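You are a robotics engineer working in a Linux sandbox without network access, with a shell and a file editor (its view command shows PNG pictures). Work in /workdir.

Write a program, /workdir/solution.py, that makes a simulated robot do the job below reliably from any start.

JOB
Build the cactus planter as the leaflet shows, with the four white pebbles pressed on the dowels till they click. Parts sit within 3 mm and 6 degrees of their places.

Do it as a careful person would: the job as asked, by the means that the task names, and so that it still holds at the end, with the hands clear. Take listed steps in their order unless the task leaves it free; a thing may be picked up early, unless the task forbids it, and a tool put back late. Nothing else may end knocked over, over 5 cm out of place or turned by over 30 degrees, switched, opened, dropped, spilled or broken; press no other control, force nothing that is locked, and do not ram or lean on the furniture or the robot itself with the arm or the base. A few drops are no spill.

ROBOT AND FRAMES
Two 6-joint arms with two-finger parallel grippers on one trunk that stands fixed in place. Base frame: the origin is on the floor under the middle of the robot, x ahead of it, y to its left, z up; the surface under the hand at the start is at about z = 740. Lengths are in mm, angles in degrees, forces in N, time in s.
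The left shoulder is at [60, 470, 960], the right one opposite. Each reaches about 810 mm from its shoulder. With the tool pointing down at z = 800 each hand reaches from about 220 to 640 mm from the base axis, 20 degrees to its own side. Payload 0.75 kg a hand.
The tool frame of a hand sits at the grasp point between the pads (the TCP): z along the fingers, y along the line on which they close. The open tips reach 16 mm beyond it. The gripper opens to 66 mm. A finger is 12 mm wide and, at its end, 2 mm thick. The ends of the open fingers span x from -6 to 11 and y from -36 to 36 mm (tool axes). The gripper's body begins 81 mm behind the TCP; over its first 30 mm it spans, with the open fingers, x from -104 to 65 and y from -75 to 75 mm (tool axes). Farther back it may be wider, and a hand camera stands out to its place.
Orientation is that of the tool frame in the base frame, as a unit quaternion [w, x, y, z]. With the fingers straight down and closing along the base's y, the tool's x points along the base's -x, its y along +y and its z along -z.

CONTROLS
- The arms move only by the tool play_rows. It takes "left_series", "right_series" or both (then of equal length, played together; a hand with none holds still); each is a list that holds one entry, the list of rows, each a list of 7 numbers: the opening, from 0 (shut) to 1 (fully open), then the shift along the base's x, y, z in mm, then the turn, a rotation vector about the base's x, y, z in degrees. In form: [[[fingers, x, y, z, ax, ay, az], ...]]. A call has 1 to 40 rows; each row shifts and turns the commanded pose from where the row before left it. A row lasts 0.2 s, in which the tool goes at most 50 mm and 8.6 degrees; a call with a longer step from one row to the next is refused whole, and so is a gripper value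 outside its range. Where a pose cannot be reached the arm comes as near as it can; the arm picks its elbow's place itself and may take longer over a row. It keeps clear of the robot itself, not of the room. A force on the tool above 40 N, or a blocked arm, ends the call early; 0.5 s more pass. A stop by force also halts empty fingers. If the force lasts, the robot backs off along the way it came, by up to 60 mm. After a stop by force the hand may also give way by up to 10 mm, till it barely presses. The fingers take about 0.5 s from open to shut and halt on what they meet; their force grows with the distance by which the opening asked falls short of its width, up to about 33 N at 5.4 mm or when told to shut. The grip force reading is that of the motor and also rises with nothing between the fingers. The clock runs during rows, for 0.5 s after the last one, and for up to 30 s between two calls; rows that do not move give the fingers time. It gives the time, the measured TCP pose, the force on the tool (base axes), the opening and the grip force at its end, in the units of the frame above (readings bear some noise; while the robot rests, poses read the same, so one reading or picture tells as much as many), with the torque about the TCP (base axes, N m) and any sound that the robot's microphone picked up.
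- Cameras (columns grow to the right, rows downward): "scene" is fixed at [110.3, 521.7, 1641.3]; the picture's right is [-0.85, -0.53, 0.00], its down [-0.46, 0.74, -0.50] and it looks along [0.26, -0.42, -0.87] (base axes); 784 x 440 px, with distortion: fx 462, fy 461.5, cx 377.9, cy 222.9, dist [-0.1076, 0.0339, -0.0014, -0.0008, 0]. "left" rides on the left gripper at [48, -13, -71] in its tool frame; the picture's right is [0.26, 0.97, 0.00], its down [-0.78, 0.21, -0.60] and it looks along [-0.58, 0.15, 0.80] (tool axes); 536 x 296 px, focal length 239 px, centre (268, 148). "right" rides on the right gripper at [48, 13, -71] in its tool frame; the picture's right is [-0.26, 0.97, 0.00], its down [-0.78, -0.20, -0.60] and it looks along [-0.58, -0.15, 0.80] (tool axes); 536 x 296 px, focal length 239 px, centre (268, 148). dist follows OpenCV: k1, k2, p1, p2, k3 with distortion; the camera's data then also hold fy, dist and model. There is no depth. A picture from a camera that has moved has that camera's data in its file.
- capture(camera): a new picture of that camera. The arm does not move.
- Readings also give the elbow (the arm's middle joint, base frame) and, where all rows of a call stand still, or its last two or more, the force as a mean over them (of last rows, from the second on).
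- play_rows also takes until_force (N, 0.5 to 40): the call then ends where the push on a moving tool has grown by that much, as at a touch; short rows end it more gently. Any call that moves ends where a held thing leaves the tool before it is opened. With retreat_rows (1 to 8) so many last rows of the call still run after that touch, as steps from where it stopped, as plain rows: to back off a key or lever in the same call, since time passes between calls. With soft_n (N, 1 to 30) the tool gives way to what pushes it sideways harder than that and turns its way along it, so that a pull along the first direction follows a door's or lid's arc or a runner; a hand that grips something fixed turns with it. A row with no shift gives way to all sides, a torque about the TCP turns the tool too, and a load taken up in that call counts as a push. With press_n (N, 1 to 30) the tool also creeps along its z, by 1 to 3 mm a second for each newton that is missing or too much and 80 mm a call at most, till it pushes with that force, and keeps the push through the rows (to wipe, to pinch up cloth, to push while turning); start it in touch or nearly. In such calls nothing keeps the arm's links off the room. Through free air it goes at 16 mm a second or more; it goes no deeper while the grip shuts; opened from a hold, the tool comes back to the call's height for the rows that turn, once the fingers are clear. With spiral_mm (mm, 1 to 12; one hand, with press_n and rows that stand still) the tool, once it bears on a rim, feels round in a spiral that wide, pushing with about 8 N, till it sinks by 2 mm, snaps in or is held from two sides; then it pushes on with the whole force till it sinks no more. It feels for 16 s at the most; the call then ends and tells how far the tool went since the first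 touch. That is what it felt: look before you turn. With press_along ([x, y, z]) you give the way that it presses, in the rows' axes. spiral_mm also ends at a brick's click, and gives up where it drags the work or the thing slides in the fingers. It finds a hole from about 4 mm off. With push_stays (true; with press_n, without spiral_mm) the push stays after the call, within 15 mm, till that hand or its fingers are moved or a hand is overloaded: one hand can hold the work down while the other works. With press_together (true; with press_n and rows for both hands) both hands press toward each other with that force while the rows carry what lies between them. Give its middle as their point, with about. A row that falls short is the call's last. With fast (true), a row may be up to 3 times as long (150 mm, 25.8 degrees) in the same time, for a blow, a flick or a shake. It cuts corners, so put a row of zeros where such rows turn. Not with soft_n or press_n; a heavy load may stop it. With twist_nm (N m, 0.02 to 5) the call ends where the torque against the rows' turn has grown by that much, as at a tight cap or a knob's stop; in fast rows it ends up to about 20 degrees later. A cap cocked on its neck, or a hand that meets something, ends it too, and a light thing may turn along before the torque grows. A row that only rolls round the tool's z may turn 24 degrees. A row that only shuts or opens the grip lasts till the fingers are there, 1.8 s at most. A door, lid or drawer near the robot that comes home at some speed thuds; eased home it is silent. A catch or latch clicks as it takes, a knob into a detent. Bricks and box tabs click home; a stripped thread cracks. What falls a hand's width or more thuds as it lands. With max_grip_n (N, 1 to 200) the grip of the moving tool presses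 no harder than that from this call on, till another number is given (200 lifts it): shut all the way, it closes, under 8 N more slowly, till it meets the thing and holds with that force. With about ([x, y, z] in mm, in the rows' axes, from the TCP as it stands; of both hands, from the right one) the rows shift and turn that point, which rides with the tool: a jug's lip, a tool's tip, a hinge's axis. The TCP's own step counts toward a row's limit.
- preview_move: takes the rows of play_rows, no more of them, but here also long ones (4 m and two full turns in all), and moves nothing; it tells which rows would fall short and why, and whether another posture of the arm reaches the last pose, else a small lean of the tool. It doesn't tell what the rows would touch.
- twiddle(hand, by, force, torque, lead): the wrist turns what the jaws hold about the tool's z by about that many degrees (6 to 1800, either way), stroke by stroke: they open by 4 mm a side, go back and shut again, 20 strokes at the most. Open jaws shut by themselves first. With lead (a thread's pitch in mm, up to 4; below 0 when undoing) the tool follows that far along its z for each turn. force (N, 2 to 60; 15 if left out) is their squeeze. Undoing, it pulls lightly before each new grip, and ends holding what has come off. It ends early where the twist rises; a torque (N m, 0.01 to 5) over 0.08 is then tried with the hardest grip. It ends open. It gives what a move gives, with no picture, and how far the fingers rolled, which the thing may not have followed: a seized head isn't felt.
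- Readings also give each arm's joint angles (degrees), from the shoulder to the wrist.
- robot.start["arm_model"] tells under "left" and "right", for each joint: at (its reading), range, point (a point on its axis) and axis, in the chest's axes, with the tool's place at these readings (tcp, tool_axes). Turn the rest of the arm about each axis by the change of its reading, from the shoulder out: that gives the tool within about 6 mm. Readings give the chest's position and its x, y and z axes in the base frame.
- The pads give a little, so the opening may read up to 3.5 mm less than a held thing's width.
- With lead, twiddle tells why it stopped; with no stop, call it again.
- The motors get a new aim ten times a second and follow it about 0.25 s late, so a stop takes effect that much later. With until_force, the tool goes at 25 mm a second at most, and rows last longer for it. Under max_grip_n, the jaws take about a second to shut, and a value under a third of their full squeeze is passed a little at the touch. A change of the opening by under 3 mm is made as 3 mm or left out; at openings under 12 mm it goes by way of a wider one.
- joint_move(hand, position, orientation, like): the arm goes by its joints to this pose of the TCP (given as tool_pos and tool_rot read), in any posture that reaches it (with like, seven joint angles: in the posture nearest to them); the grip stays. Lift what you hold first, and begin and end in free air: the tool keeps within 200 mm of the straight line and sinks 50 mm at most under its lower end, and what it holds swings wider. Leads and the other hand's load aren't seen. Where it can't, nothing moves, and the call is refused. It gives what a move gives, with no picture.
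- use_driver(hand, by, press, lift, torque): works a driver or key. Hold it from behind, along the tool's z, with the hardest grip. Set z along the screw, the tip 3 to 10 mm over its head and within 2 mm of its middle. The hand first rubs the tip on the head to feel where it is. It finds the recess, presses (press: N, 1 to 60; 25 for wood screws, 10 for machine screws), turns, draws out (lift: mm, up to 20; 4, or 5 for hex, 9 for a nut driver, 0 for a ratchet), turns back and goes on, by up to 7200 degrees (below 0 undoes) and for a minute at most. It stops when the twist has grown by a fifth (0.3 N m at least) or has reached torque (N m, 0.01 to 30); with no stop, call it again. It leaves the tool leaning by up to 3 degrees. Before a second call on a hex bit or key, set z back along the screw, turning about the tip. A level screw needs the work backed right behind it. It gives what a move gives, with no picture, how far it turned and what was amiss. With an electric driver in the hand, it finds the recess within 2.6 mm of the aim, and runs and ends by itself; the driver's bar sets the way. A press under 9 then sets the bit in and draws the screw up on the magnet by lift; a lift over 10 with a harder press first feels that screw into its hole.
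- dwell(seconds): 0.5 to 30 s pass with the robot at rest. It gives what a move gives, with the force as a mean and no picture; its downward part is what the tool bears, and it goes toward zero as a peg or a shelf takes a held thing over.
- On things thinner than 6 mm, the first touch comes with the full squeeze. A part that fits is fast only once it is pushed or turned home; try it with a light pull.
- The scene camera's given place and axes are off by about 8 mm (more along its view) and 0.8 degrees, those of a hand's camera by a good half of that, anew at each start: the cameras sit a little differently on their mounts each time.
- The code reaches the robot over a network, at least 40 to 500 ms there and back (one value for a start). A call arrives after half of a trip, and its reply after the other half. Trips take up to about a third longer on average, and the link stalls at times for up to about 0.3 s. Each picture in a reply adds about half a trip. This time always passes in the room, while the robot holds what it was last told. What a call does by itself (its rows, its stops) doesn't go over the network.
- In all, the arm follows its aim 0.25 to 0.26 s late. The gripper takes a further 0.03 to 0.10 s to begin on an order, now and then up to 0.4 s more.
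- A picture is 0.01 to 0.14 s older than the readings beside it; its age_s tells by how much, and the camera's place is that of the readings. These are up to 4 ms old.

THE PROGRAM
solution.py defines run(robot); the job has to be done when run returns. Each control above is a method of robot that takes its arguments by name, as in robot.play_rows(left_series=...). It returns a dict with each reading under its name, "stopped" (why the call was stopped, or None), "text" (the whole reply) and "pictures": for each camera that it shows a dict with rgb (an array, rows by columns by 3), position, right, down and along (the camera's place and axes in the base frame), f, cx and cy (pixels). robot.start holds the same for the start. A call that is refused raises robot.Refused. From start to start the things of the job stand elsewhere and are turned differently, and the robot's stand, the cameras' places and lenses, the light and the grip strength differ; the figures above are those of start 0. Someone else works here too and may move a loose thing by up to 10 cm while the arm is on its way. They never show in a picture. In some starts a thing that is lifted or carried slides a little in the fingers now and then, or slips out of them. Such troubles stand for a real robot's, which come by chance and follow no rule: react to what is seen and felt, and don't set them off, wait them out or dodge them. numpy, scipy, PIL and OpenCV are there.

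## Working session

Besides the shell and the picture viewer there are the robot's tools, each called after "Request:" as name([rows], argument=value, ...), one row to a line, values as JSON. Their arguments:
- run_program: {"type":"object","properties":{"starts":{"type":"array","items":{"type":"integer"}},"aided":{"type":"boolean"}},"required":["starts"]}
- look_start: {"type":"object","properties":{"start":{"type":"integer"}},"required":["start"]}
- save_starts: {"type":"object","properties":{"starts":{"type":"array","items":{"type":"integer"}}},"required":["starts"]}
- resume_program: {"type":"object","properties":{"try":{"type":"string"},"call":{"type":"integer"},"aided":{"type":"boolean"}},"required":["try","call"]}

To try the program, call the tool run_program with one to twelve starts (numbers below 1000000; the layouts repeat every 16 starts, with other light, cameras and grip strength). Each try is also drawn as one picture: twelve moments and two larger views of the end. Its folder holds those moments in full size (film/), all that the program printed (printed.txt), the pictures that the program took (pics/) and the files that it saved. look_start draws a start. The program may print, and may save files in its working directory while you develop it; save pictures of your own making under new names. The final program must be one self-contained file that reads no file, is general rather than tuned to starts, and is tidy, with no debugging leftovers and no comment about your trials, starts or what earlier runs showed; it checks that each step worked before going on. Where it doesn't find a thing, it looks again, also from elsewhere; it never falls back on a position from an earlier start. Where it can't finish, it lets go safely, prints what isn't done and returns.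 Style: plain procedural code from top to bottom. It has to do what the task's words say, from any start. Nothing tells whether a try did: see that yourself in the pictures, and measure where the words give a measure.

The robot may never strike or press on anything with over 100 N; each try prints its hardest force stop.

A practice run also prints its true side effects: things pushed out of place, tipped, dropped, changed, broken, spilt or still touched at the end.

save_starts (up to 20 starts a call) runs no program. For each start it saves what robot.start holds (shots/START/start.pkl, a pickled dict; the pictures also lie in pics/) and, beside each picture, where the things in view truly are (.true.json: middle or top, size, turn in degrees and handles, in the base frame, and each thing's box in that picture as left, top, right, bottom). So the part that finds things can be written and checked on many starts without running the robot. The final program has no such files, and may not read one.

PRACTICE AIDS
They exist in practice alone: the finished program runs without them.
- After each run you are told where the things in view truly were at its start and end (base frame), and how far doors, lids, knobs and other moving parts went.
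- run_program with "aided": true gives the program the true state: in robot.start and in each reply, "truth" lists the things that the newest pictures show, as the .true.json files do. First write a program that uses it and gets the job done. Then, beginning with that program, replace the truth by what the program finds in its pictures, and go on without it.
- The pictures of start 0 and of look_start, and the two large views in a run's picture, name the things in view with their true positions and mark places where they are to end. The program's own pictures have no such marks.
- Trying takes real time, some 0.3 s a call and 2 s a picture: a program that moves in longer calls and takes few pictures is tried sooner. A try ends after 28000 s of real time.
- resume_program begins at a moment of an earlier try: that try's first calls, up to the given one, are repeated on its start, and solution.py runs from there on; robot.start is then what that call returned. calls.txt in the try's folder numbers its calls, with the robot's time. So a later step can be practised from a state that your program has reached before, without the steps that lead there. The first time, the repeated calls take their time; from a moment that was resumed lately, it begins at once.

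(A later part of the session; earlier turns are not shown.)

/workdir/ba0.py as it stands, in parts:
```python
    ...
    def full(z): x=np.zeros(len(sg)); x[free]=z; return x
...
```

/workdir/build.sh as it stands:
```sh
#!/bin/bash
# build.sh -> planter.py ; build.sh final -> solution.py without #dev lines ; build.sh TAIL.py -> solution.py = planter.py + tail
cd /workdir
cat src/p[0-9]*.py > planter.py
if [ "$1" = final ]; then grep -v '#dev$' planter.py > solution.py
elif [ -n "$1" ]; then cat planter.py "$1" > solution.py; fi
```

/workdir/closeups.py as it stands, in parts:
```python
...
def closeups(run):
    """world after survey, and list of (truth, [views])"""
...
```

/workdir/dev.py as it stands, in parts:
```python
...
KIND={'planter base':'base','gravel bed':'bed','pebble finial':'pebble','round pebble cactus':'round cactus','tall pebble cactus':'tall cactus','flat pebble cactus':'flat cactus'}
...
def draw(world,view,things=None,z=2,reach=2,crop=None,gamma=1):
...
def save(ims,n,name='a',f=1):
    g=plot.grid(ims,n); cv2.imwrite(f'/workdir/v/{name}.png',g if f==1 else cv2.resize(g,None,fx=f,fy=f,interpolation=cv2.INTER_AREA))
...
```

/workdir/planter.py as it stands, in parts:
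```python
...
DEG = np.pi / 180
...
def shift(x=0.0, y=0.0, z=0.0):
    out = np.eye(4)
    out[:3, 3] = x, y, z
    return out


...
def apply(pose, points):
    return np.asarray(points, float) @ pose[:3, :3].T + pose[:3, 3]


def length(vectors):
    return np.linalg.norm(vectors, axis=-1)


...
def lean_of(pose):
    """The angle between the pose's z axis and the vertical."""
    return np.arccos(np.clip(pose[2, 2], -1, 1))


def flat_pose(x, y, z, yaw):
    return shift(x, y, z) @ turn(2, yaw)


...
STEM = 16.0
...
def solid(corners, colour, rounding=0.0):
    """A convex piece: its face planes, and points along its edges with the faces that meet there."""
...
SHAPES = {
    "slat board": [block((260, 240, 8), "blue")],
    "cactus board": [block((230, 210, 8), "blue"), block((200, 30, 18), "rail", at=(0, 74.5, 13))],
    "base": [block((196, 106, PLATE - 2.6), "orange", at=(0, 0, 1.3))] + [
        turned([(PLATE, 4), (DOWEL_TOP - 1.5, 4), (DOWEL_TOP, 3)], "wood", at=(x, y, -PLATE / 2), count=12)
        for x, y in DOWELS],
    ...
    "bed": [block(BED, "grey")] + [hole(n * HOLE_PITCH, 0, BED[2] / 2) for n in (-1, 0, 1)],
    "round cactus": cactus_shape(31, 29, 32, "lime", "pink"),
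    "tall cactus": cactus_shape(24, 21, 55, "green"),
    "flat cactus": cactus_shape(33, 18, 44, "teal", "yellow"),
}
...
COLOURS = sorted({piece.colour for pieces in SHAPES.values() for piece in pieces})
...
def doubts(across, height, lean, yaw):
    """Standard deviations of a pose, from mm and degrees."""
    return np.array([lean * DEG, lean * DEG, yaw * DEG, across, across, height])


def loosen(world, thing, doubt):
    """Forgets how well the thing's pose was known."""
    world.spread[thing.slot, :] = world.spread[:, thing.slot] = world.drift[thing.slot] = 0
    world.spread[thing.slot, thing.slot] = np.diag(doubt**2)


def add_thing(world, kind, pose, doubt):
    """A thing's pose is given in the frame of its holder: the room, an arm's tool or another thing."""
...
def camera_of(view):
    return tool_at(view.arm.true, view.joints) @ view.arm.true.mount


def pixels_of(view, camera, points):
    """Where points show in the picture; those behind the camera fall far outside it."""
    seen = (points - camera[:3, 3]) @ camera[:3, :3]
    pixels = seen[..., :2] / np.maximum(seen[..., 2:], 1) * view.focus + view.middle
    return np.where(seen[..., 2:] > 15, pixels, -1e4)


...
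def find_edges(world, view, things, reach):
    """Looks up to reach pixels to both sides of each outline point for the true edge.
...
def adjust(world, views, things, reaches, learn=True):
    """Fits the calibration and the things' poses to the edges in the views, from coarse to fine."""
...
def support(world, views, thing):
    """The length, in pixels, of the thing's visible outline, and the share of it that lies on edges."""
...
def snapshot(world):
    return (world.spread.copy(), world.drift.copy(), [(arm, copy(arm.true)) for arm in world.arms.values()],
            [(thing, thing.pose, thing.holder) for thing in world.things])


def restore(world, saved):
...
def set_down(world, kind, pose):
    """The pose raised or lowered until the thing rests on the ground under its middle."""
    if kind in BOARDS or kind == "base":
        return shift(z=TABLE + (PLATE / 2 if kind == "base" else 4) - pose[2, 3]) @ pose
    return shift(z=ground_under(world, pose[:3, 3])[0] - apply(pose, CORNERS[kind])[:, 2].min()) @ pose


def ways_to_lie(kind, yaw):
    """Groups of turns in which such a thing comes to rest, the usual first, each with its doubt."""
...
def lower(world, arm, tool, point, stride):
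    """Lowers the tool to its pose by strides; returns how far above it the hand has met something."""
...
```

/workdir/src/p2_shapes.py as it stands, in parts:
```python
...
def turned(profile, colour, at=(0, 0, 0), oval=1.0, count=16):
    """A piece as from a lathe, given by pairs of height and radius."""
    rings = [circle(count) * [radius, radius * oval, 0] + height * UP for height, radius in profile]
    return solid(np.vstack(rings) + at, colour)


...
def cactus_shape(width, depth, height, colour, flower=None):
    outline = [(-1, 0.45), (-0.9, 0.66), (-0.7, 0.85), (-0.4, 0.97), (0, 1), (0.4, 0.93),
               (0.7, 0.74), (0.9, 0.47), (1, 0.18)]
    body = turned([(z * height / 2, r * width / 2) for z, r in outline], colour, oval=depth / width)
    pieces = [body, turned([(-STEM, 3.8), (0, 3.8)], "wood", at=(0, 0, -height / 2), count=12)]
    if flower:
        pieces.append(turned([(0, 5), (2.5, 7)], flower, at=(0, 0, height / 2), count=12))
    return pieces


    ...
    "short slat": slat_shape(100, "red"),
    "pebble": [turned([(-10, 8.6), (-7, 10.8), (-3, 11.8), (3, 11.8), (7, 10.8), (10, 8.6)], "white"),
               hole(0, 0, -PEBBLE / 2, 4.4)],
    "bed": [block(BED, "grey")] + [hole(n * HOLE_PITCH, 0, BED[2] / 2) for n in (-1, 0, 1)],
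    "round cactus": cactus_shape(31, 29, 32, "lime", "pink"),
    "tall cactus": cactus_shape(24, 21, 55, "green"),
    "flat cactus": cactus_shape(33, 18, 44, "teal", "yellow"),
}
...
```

```bash
cd /workdir
cat shapefit.py evalfind.py ev.sh t.py plot.py; ls runs | tail -30; cat t4.py | head -60
```

```text
from dev import *
def crude_maps(v):
    I=v.rgb.astype(np.float32)+6; r,g,b=I[...,0],I[...,1],I[...,2]
    v.maps={'blue':(np.clip(np.log(b/r)/.25,0,1)*np.clip(b/30-1.7,0,1)*255).astype(np.uint8),'orange':(np.clip(np.log(r/g)/.3-1,0,1)*np.clip(np.log(g/b)/.1-1,0,1)*255).astype(np.uint8)}
def truth_world(path):
    world,views,T=load(path)
    views=[v for v in views if v.opening>60]
    for v in views: mask_fingers(v,4)
    for arm in world.arms.values(): arm.table_colour=table_colour([v for v in views if v.arm is arm])
    for v in views: paint(v)
    use=[]
    for t in T:
        k,p=true_pose(t); th=add_thing(world,k,p,doubts(.4,.03,.02,.4) if t['tilt']<1 else doubts(1,2,20,2)); th.flat=t['tilt']<1; th.truth=t
        if t['tilt']<1: use.append(th)
    big=[t for t in world.things if t.kind in('slat board','cactus board','base')]
    keep=world.spread.copy()
    adjust(world,views,big,[40,30,20,12,8,5],False)
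    for v in views: mask_fingers(v,1.5)
    adjust(world,views,use,[3,3,2,2,1.5],False)
    return world,views,use
IDX={}
for k,ps in SHAPES.items():
    for i,p in enumerate(ps): IDX[k,i]=6*len(IDX)
NS=6*len(IDX)+2
def shape_eq(world,views,use,blur=.5):
    N=len(world.spread); H=np.zeros((NS+N,NS+N)); b=np.zeros(NS+N); H[NS:,NS:]=np.linalg.inv(world.spread); b[NS:]=H[NS:,NS:]@world.drift; per=[]
    for v in views:
        e=find_edges(world,v,use,2); cam=camera_of(v); Js=[];Rs=[];Ws=[]
        for n,th in enumerate(use):
            rows=(e.owner==n)&(e.trust>0)
            if rows.sum()<4: continue
            pose=pose_of(th,v); r,sl=misfits(v,cam,pose,e,rows); J=np.zeros((len(r),NS+N+6)); J[:,NS:]=sl@influence(world,v,th,pose[:3,3])
            g=sl[:,3:]@pose[:3,:3]; X=e.local[rows]; ps=SHAPES[th.kind]
            pi=np.argmin([length(X-p.centre)+1e3*(e.colour[rows]!=COLOURS.index(p.colour)) for p in ps],0)
            for i,p in enumerate(ps):
                m=pi==i; half=np.maximum(np.ptp(p.corners,axis=0)/2,1e-3); o=IDX[th.kind,i]
                J[m,o:o+3]=g[m]; J[m,o+3:o+6]=g[m]*(X[m]-p.centre)/half/2
            J[:,NS-1]=np.where(e.colour[rows]==COLOURS.index('hole'),0,1)*[-1,1][th.kind in('pebble',)]*-1
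            Js.append(J);Rs.append(r);Ws.append(e.trust[rows]/(1+(r/(2*blur))**2)**2/blur**2)
        if not Js: continue
        J,r,w=map(np.concatenate,(Js,Rs,Ws)); A=J.T@(J*w[:,None]); c=J.T@(w*r)
        per.append(np.r_[np.median(abs(r)),-np.linalg.solve(A[-6:,-6:]+np.diag((VIEW_DOUBT*3)**-2),c[-6:])*np.r_[[1/DEG]*3,1,1,1]])
        A,c=without_last_six(A,c,VIEW_DOUBT); H+=A; b+=c
    G=np.linalg.solve(H[NS:,NS:],H[NS:,:NS]).T
    return H[:NS,:NS]-G@H[NS:,:NS],b[:NS]-G@b[NS:],np.array(per)
def report(H,b):
    H=H+np.eye(NS)/2**2; x=-np.linalg.solve(H,b)
    print('px bias',x[-1])
    for (k,i),o in IDX.items():
        p=SHAPES[k][i]
        if abs(x[o:o+6]).max()>.001: print('%-13s %-7s'%(k,p.colour),x[o:o+3],x[o+3:o+6])
if __name__=='__main__':
    H=0;b=0
    for path in sorted(glob.glob('runs/00[78]*')):
        world,views,use=truth_world(path); h,c,per=shape_eq(world,views,use); H=H+h;b=b+c
    report(H,b)
from dev import *
import sys
def compare(world,T,verbose=False):
    """align by rigid 2D fit, then list errors"""
    pairs=[];miss=[]
    for t in T:
        k,p=true_pose(t); C=[th for th in world.things if th.kind==k]
        def centre(th):
            X=apply(pose_of(th),np.array([CORNERS[k].min(0)+CORNERS[k].max(0)])/2)[0]; return X
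        if not C: miss.append(k); continue
        th=min(C,key=lambda th:length(centre(th)[:2]-p[:2,3]))
        if length(centre(th)[:2]-p[:2,3])>30: miss.append(k); continue
        pairs.append((th,t,centre(th),p))
    A=np.array([c[:2] for th,t,c,p in pairs]);B=np.array([p[:2,3] for th,t,c,p in pairs]); a=A-A.mean(0);b=B-B.mean(0)
    ang=np.arctan2((a[:,0]*b[:,1]-a[:,1]*b[:,0]).sum(),(a*b).sum()); E=a@turn(2,ang)[:2,:2].T-b; out=[]
    for (th,t,c,p),e in zip(pairs,E):
        P=pose_of(th); lean=lean_of(P)/DEG; per=360 if th.kind=='cactus board' else 180; dy=((yaw_of(P)+ang)/DEG-t['yaw']+per/2)%per-per/2
        if 'slat' in th.kind: lean=min(lean,180-lean)
        bad=length(e)>1.8 or abs(lean-t['tilt'])>6 or (abs(dy)>5 and not any(k in th.kind for k in('pebble','round','tall'))) or getattr(th,'share',1)<.56
        if bad or verbose: out.append('%s e%.1f lean%.0f/%d yaw%.0f z%.1f sh%.2f sc%.2f'%(th.kind,length(e),lean,t['tilt'],dy,c[2]-t['centre'][2],getattr(th,'share',1),getattr(th,'score',1)))
    return 'rms %.2f off %s'%(np.sqrt((E**2).sum(1).mean()),np.r_[B.mean(0)-A.mean(0),ang/DEG].round(1)),miss,len(world.things)-len(pairs),out
def find_all(world,views):
    t0=time.process_time(); calibrate(world,views); t1=time.process_time()
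    for kind,count in KIT.items():
        if kind=='pebble': map_clutter(world,views)
        if kind!='base': discover(world,views,kind,count)
    adjust(world,views,world.things[3:],[3,2])
    return 'cpu %.0f+%.0f'%(t1-t0,time.process_time()-t1)+str(world.trials)
if __name__=='__main__':
    for s in sys.argv[1:]:
        world,views,T=load(glob.glob(f'runs/00[78]_start{s}')[0]); c=find_all(world,views)
        print(s,c,*compare(world,T),flush=True)
        pickle.dump((world.arms,world.things,world.spread,world.clutter),open(f'v/w{s}.pkl','wb'))
#!/bin/bash
cd /workdir; (python evalfind.py 32 33 34 35 36 37 38 39 > v/e1.txt 2>&1 & python evalfind.py 40 41 42 43 44 45 46 47 > v/e2.txt 2>&1; wait); cat v/e1.txt v/e2.txt
from dev import *
import layouts
def saved(s):
    world=new_world(SimpleNamespace(start=devlog.load(glob.glob(f'runs/00[78]_start{s}')[0]+'/log.pkl')[0][2]))
    arms,world.things,world.spread,world.clutter=pickle.load(open(f'v/w{s}.pkl','rb')); world.base=world.things[2]; world.seats=leaflet()
    for h,a in world.arms.items(): a.joints=PARKED.copy(); a.true=arms[h].true; a.table_colour=arms[h].table_colour
    return world
if __name__=='__main__':
  ims=[]
  for s in range(32,48):
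    world=saved(s); t0=time.time(); sites,costs=ranked_sites(world)
    clear=[t.kind for t in loose_parts(world) if in_the_way(world,t,sites[:1])[0]]
    print(s%16,'%.1f s'%(time.time()-t0),'stay %.1f best %.1f reach %.1f'%(costs[-1],costs[0],site_costs(world,sites[:1])[0]),clear)
    ims.append(layouts.top([(t.kind,t.pose) for t in world.things],str(s%16),extra=[('base',sites[0])]))
  save(ims,4)
import numpy as np, cv2
COL=[(200,0,0),(0,0,220),(0,150,0),(0,140,220),(160,0,160),(150,150,0),(0,0,0),(120,120,120)]
def panel(series,title='',w=700,h=200,dots=False):
    """series: list of (x,y) or y"""
    S=[(np.arange(len(s)),np.asarray(s,float)) if not isinstance(s,tuple) else (np.asarray(s[0],float),np.asarray(s[1],float)) for s in series]
    x0=min(np.nanmin(x) for x,y in S);x1=max(np.nanmax(x) for x,y in S);y0=min(np.nanmin(y) for x,y in S);y1=max(np.nanmax(y) for x,y in S)
    if y1-y0<1e-9:y1=y0+1
    if x1-x0<1e-9:x1=x0+1
    im=np.full((h,w,3),255,np.uint8)
    P=lambda x,y:(int(50+(x-x0)/(x1-x0)*(w-60)),int(h-18-(y-y0)/(y1-y0)*(h-36)))
    for v in np.linspace(y0,y1,5):
        cv2.line(im,P(x0,v),P(x1,v),(225,225,225));cv2.putText(im,'%.2f'%v,(0,P(x0,v)[1]+4),0,.38,(0,0,0))
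    for v in np.linspace(x0,x1,6): cv2.putText(im,'%.1f'%v,(P(v,y0)[0]-18,h-3),0,.38,(0,0,0))
    if y0<0<y1: cv2.line(im,P(x0,0),P(x1,0),(150,150,150))
    for (x,y),c in zip(S,COL*5):
        pts=[P(a,b) for a,b in zip(x,y) if np.isfinite(b)]
        if not dots: cv2.polylines(im,[np.array(pts)],False,c,1,cv2.LINE_AA)
        for p in pts: cv2.circle(im,p,2,c,-1)
    cv2.putText(im,title,(55,12),0,.45,(0,0,0))
    return im
def grid(ims,n):
    H=max(i.shape[0] for i in ims);W=max(i.shape[1] for i in ims)
    ims=[cv2.copyMakeBorder(i,0,H-i.shape[0],0,W-i.shape[1],cv2.BORDER_CONSTANT) for i in ims]
    while len(ims)%n: ims.append(np.zeros_like(ims[0]))
    return np.vstack([np.hstack(ims[i:i+n]) for i in range(0,len(ims),n)])
008_start47
009_start36
009_start40
010_start40
011_start40
011_start41
011_start42
011_start43
012_start33
012_start41
012_start46
013_start40
013_start41
013_start42
014_start40
014_start41
014_start42
014_start43
015_start40
015_start41
016_start46
017_start46
018_start46
019_start46
020_start48
020_start51
020_start53
020_start54
020_start58
020_start59
from closeups import *
ims=[]
for s,names in ((48,'tall flat round'),(53,'round tall'),(51,'flat tall round')):
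    w,C=closeups(f'020_start{s}')
    for t,vs in C:
        if t['name'].split()[0] in names.split():
            print(s,t)
            for v in (vs+vs+vs)[:3]: ims.append(crop(v,t['centre'],62,2,.8))
save(ims,6)
```

```bash
cd /workdir && ./build.sh && python closeups.py
```

```text
58 {'name': 'pebble finial', 'centre': [534.0, -147.0, 751.0], 'size': [25.0, 23.0, 20.0], 'yaw': 9.0, 'tilt': 90, 'foot_top_z': [738.0, 764.0]}
59 {'name': 'pebble finial', 'centre': [296.0, -402.0, 750.0], 'size': [25.0, 23.0, 20.0], 'yaw': -176.0, 'tilt': 180, 'foot_top_z': [740.0, 760.0]}
59 {'name': 'pebble finial', 'centre': [606.0, -295.0, 750.0], 'size': [25.0, 23.0, 20.0], 'yaw': 60.0, 'tilt': 0, 'foot_top_z': [740.0, 760.0]}
54 {'name': 'pebble finial', 'centre': [344.0, -232.0, 751.0], 'size': [25.0, 23.0, 20.0], 'yaw': 129.0, 'tilt': 9, 'foot_top_z': [739.0, 763.0]}
54 {'name': 'pebble finial', 'centre': [320.0, -160.0, 750.0], 'size': [25.0, 23.0, 20.0], 'yaw': 18.0, 'tilt': 0, 'foot_top_z': [740.0, 760.0]}
```

View /workdir/v/a.png

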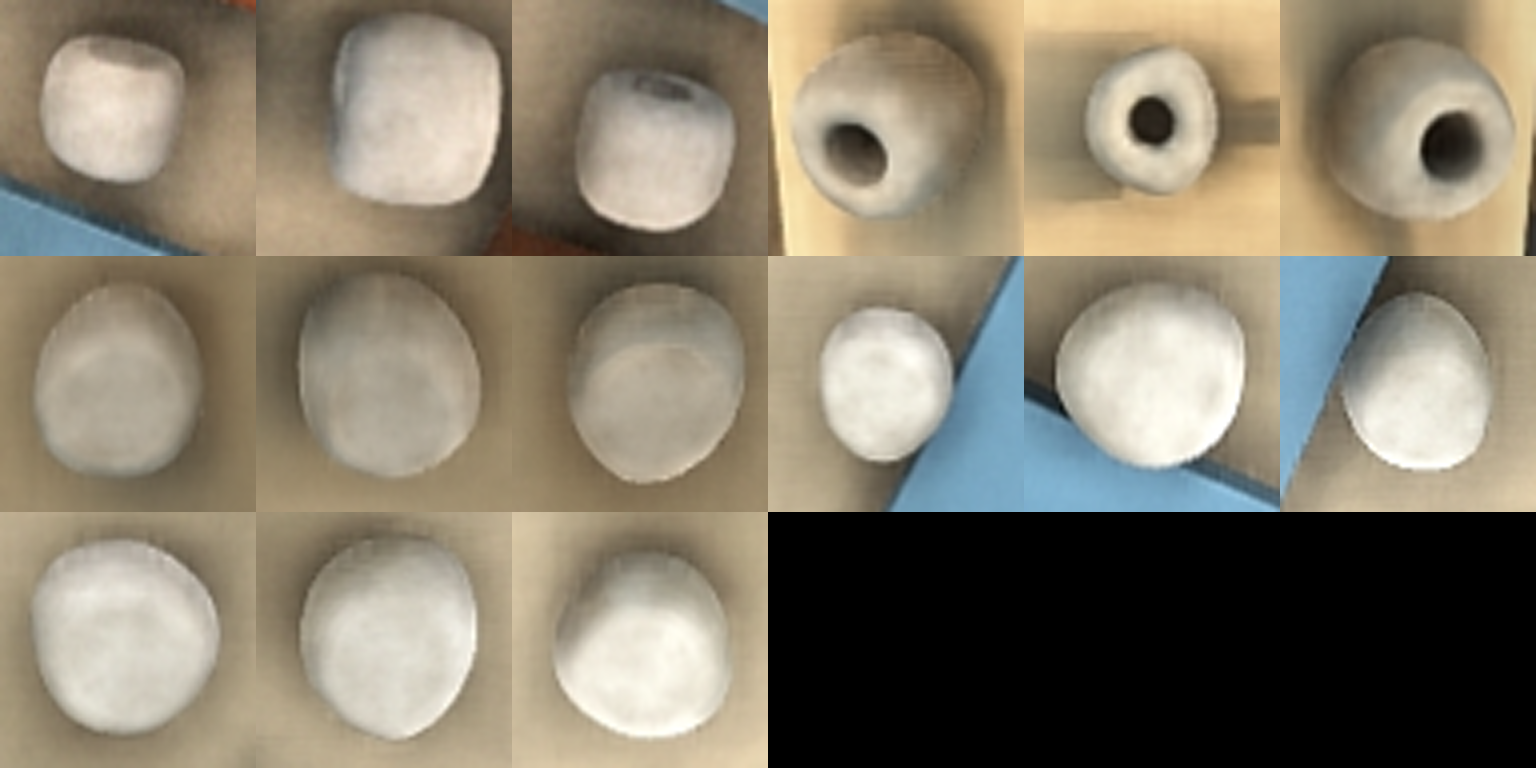

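```bash
cd /workdir && cat > lumpfit.py <<'E'
from closeups import *
from scipy.optimize import least_squares
import planter, sys
def verts(kind,x,N=24):
    """x: radii of rings, then half height scale, then harmonics"""
    zs=Z[kind]; r=x[:len(zs)]; h=x[len(zs):]
    a=np.arange(N)*2*np.pi/N
    f=1+sum(h[2+2*k]*np.cos((k+1)*a)+h[3+2*k]*np.sin((k+1)*a) for k in range(3))
    zz=np.where(zs>0,zs*(1+h[0]),zs*(1+h[1]))
    return np.vstack([np.c_[ri*f*np.cos(a),ri*f*np.sin(a)*OV[kind],np.full(N,z)] for ri,z in zip(r,zz)])
U=np.array([-1,-.9,-.7,-.4,0,.4,.7,.9,1])
Z={'pebble':U*10,'round cactus':U*16,'tall cactus':U*27.5,'flat cactus':U*22}
OV={'pebble':1,'round cactus':29/31,'tall cactus':21/24,'flat cactus':18/33}
R0=np.array([.45,.66,.85,.97,1,.93,.74,.47,.18])
X0={'pebble':np.array([8.6,9.6,10.8,11.6,11.8,11.6,10.8,9.6,8.6]),'round cactus':R0*15.5,'tall cactus':R0*12,'flat cactus':R0*16.5}
def gather(kind):
    out=[]
    for s in (48,51,53,54,58,59):
        w,C=closeups(f'020_start{s}')
        for t,vs in C:
            if KIND.get(t['name'])==kind and t['tilt']<1:
                th=min([th for th in w.things if th.kind==kind],key=lambda th:length(th.pose[:2,3]-t['centre'][:2]))
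                z=750+8*(t['centre'][2]>755) if kind=='pebble' else t['foot_top_z'][0]+STEM-Z[kind][0]
                th.pose=flat_pose(*th.pose[:2,3],z,t['yaw']*DEG); out.append((w,th,vs,t))
    return out
def fit(kind):
    D=gather(kind); x=np.r_[X0[kind],np.zeros(8)]; x0=x.copy(); col=SHAPES[kind][0].colour; rest=SHAPES[kind][1:]
    for it in range(4):
        SHAPES[kind]=[solid(verts(kind,x),col)]+rest; E=[]
        for i,(w,th,vs,t) in enumerate(D):
            loosen(w,th,doubts(2,.1 if kind=='pebble' else .5,.1,.1)); adjust(w,vs,[th],[6,3.9,3,2],False)
            for v in vs:
                e=find_edges(w,v,[th],2.5); m=(e.trust>.3)&(e.colour==COLOURS.index(col))
                if m.sum()>8: E.append((i,v,camera_of(v),th.pose.copy(),e.normals[m],((e.pixels+e.normals*e.off[:,None])*e.normals).sum(1)[m],e.scale[m],np.sqrt(e.trust*np.minimum(e.span/3,1))[m]))
        def res(p):
            V=verts(kind,p[:len(x)]); o=[]
            for i,v,cam,pose,n,d,sc,wt in E:
                px=pixels_of(v,cam,apply(pose,V)+np.r_[p[len(x)+2*i:len(x)+2*i+2],0]); o.append(((px@n.T).max(0)-d)/sc*wt)
            return np.r_[np.concatenate(o),(p[:len(x)]-x0)*np.r_[np.full(9,.3),5,5,100,100,1,1,1,1]]
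        r0=res(np.r_[x,np.zeros(2*len(D))]); s=least_squares(res,np.r_[x,np.zeros(2*len(D))],loss='cauchy',f_scale=.4,max_nfev=12,diff_step=None,x_scale=np.r_[np.ones(9),np.full(8,.08),np.ones(2*len(D))]); x=s.x[:len(x)]
        print(kind,len(D),len(E),'mad %.2f -> %.2f'%(np.median(abs(r0)),np.median(abs(s.fun))),x[:9],(x[9:]*100).round(1),flush=True)
    print([ (t['foot_top_z'],t['size']) for w,th,vs,t in D][:2], np.ptp(verts(kind,x),axis=0))
    return D
if __name__=='__main__':
    ims=[]
    for kind in Z:
        D=fit(kind)
        for w,th,vs,t in D[:2]:
            for v in (vs*3)[:3]: ims.append(draw(w,v,[th],z=3,crop=(th.pose[:3,3],128)))
    save(ims,6)
E
python lumpfit.py
```

```text
pebble 22 58 mad 0.30 -> 0.18 [ 8.6   9.16 10.31 11.58 11.85 11.61 10.87  9.99  8.6 ] [-1.6 -2.  -0.  -0.1  3.4  0.   0.1  3.1]
pebble 22 58 mad 0.22 -> 0.17 [ 8.35  9.12 10.25 11.68 11.94 11.7  10.91  9.97  8.6 ] [ 0.8 -1.2 -0.   0.1  3.9 -0.   0.1  3.3]
pebble 22 59 mad 0.17 -> 0.17 [ 8.41  8.93 10.14 11.67 11.94 11.69 10.88  9.92  8.6 ] [ 2.2  0.2 -0.   0.2  3.8  0.   0.   3.5]
pebble 22 58 mad 0.17 -> 0.16 [ 8.36  8.98 10.04 11.67 11.95 11.69 10.88  9.91  8.6 ] [ 2.5 -0.2 -0.1  0.   4.  -0.   0.1  3.3]
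[([740.0, 760.0], [25.0, 23.0, 20.0]), ([740.0, 760.0], [25.0, 23.0, 20.0])] [24.86 22.93 20.23]
round cactus 5 15 mad 0.35 -> 0.21 [ 6.98 10.23 13.84 15.05 15.38 14.02 11.41  7.28  2.79] [-0.3  2.4  0.  -0.   1.7  0.1 -1.1 -2.9]
round cactus 5 15 mad 0.24 -> 0.19 [ 6.98 10.23 13.99 15.1  15.49 14.04 11.41  7.28  2.79] [ 1.2  1.9 -0.7 -0.   1.8  0.1 -1.  -3.4]
round cactus 5 15 mad 0.22 -> 0.19 [ 6.98 10.23 13.98 15.11 15.53 14.01 11.42  7.28  2.79] [ 2.3  3.  -0.1  0.   1.8  0.3 -1.1 -3.5]
round cactus 5 15 mad 0.22 -> 0.19 [ 6.98 10.23 13.99 15.12 15.51 14.1  11.54  7.28  2.79] [ 1.2  2.9 -0.1  0.   1.9  0.2 -1.1 -3.6]
[([740.0, 791.0], [32.0, 29.0, 51.0]), ([740.0, 791.0], [32.0, 29.0, 51.0])] [31.6  28.48 32.65]
tall cactus 5 15 mad 0.44 -> 0.25 [ 5.4   7.46 10.4  11.69 11.98 11.29  9.5   6.55  2.16] [-1.7  9.5  0.   0.1  2.8 -0.4  2.5 -0.7]
tall cactus 5 15 mad 0.26 -> 0.19 [ 5.4   8.9  10.65 11.71 11.96 11.29  9.45  6.43  2.16] [ 1.1  8.8  0.1  0.   3.1 -0.2  3.2 -1.1]
tall cactus 5 15 mad 0.19 -> 0.18 [ 5.4   9.25 10.85 11.78 11.99 11.28  9.43  6.42  2.16] [ 2.1  5.6  0.1  0.   2.9 -0.4  3.  -0.9]
tall cactus 5 15 mad 0.18 -> 0.18 [ 5.4   9.21 10.86 11.76 12.   11.27  9.42  6.42  2.16] [ 2.4  5.8  0.1  0.1  2.9 -0.2  3.1 -1. ]
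[([740.0, 811.0], [25.0, 21.0, 71.0]), ([740.0, 811.0], [25.0, 21.0, 71.0])] [24.7  20.39 57.26]
flat cactus 6 18 mad 0.34 -> 0.20 [ 7.31 11.43 14.52 15.94 16.33 15.13 12.39  7.38  2.86] [-6.   5.1  0.1  0.   2.2 -0.4  2.7 -1.3]
flat cactus 6 18 mad 0.23 -> 0.18 [ 7.42 11.88 14.76 16.   16.36 15.18 12.36  7.6   2.97] [-6.1  5.7  0.2 -0.   2.3 -0.4  2.9 -1.3]
flat cactus 6 18 mad 0.20 -> 0.17 [ 7.42 12.17 14.89 16.03 16.4  15.21 12.49  8.05  2.97] [-6.9  4.4  0.1  0.   2.1 -0.3  2.7 -1.5]
flat cactus 6 18 mad 0.19 -> 0.16 [ 7.42 12.4  14.97 16.02 16.38 15.21 12.61  8.69  2.91] [-8.2  3.1  0.1  0.   2.3 -0.4  2.9 -1.4]
[([740.0, 803.0], [34.0, 18.0, 63.0]), ([740.0, 803.0], [34.0, 18.0, 63.0])] [33.51 17.47 42.89]
```

View /workdir/v/a.png

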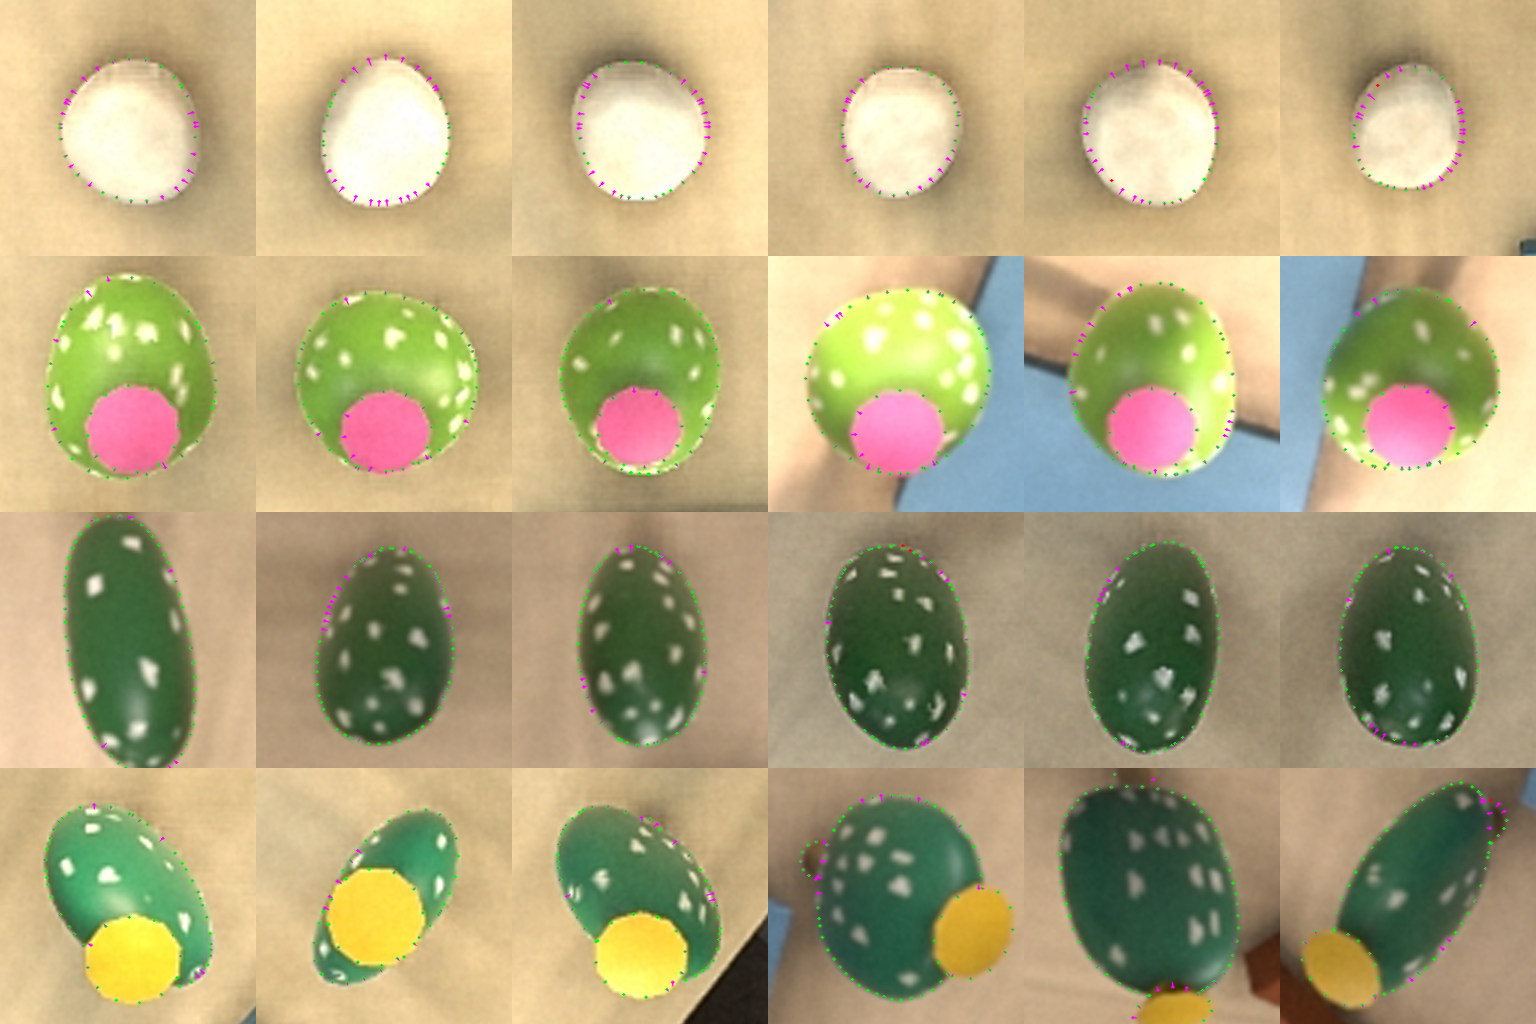

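```bash
cd /workdir && python - <<'E'
import re
s=open('src/p2_shapes.py').read()
s=s.replace("""    outline = [(-1, 0.45), (-0.9, 0.66), (-0.7, 0.85), (-0.4, 0.97), (0, 1), (0.4, 0.93),
               (0.7, 0.74), (0.9, 0.47), (1, 0.18)]""","""    outline = [(-1, 0.64), (-0.9, 0.78), (-0.7, 0.91), (-0.4, 0.98), (0, 1), (0.4, 0.93),
               (0.7, 0.77), (0.9, 0.51), (1, 0.18)]""")
s=s.replace("""[turned([(-10, 8.6), (-7, 10.8), (-3, 11.8), (3, 11.8), (7, 10.8), (10, 8.6)], "white"),""","""[turned([(-10, 8.6), (-7.5, 10.6), (-3.5, 11.8), (3.5, 11.8), (7.5, 10.8), (10, 9)], "white"),""")
s=s.replace("cactus_shape(31, 29, 32,","cactus_shape(31.6, 28.5, 32,").replace("cactus_shape(24, 21, 55,","cactus_shape(24.7, 20.5, 55,").replace("cactus_shape(33, 18, 44,","cactus_shape(33.5, 17.6, 44,")
open('src/p2_shapes.py','w').write(s)
E
./build.sh; cat > t6.py <<'E'
from closeups import *
for s in (58,59,54,48,51,53):
    w,C=closeups(f'020_start{s}')
    for t,vs in C:
        if t['name']!='pebble finial': continue
        th=min([th for th in w.things if th.kind=='pebble'],key=lambda th:length(th.pose[:2,3]-t['centre'][:2])); w.things.remove(th); point=th.pose[:3,3]; out=[]
        for views in (vs,vs[:1],vs[-1:]):
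            saved=snapshot(w); scale=max(v.focus/length(camera_of(v)[:3,3]-point) for v in views); R=[]
            for rot,doubt in ways_to_lie('pebble',0)[0]:
                x=add_thing(w,'pebble',set_down(w,'pebble',shift(*point)@rot),doubt); adjust(w,views,[x],[7*scale,4.5*scale,3,2],learn=False); R.append(support(w,views,x)[1]); restore(w,saved)
            out.append('%.2f %.2f %.2f'%(R[0],R[1],max(R[2:])))
        print(s,t['tilt'],'survey %.0f'%(lean_of(th.pose)/DEG),len(vs),' | '.join(out)); w.things.append(th)
E
python t6.py
```

```text
58 90 survey 92 3 0.59 0.39 0.79 | 0.82 0.60 0.89 | 0.61 0.46 0.88Traceback (most recent call last):
  File "/workdir/t6.py", line 6, in <module>
    th=min([th for th in w.things if th.kind=='pebble'],key=lambda th:length(th.pose[:2,3]-t['centre'][:2])); w.things.remove(th); point=th.pose[:3,3]; out=[]
                                                                                                              ~~~~~~~~~~~~~~~^^^^
ValueError: The truth value of an array with more than one element is ambiguous. Use a.any() or a.all()
```

```bash
cd /workdir && sed -i 's/w.things.remove(th);/w.things=[x for x in w.things if x is not th];/' t6.py && python t6.py
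```

```text
58 90 survey 92 3 0.59 0.39 0.79 | 0.82 0.60 0.89 | 0.61 0.46 0.88
58 0 survey 0 3 0.79 0.57 0.66 | 0.81 0.56 0.67 | 0.78 0.59 0.68
58 0 survey 0 1 0.74 0.55 0.69 | 0.74 0.55 0.69 | 0.74 0.55 0.69
58 0 survey 0 2 0.00 0.00 0.01 | 0.00 0.01 0.01 | 0.00 0.00 0.01
58 0 survey 0 3 0.82 0.60 0.67 | 0.90 0.67 0.73 | 0.79 0.60 0.75
59 0 survey 0 3 0.75 0.55 0.66 | 0.72 0.52 0.72 | 0.76 0.54 0.62
59 180 survey 180 3 0.74 0.76 0.53 | 0.67 0.73 0.67 | 0.71 0.77 0.68
59 0 survey 0 3 0.73 0.53 0.56 | 0.79 0.55 0.66 | 0.82 0.56 0.64
59 0 survey 0 3 0.69 0.53 0.54 | 0.69 0.53 0.61 | 0.76 0.55 0.67
54 9 survey 0 3 0.74 0.53 0.68 | 0.88 0.64 0.78 | 0.71 0.54 0.71
54 0 survey 0 3 0.81 0.59 0.66 | 0.82 0.60 0.80 | 0.69 0.50 0.65
54 0 survey 0 3 0.78 0.57 0.65 | 0.83 0.61 0.78 | 0.68 0.50 0.76
54 0 survey 0 3 0.86 0.63 0.64 | 0.88 0.65 0.72 | 0.81 0.62 0.71
48 0 survey 89 3 0.77 0.57 0.66 | 0.66 0.34 0.70 | 0.80 0.60 0.84
48 0 survey 95 3 0.83 0.62 0.65 | 0.84 0.59 0.70 | 0.84 0.61 0.70
48 0 survey 0 3 0.05 0.04 0.15 | 0.13 0.08 0.27 | 0.02 0.00 0.09
48 0 survey 0 3 0.66 0.48 0.56 | 0.73 0.52 0.62 | 0.63 0.46 0.69
51 0 survey 0 3 0.77 0.56 0.53 | 0.71 0.53 0.59 | 0.81 0.58 0.61
51 0 survey 0 3 0.64 0.47 0.54 | 0.71 0.55 0.68 | 0.50 0.38 0.58
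51 0 survey 0 3 0.78 0.58 0.61 | 0.82 0.60 0.72 | 0.77 0.55 0.65
51 0 survey 97 3 0.87 0.64 0.62 | 0.97 0.72 0.70 | 0.76 0.55 0.70
53 0 survey 82 3 0.81 0.57 0.66 | 0.85 0.44 0.71 | 0.89 0.63 0.80
53 0 survey 0 3 0.75 0.52 0.62 | 0.80 0.57 0.63 | 0.83 0.61 0.79
53 0 survey 0 3 0.76 0.56 0.66 | 0.60 0.46 0.58 | 0.84 0.62 0.71
53 0 survey 0 3 0.68 0.49 0.60 | 0.70 0.45 0.58 | 0.82 0.59 0.72
```

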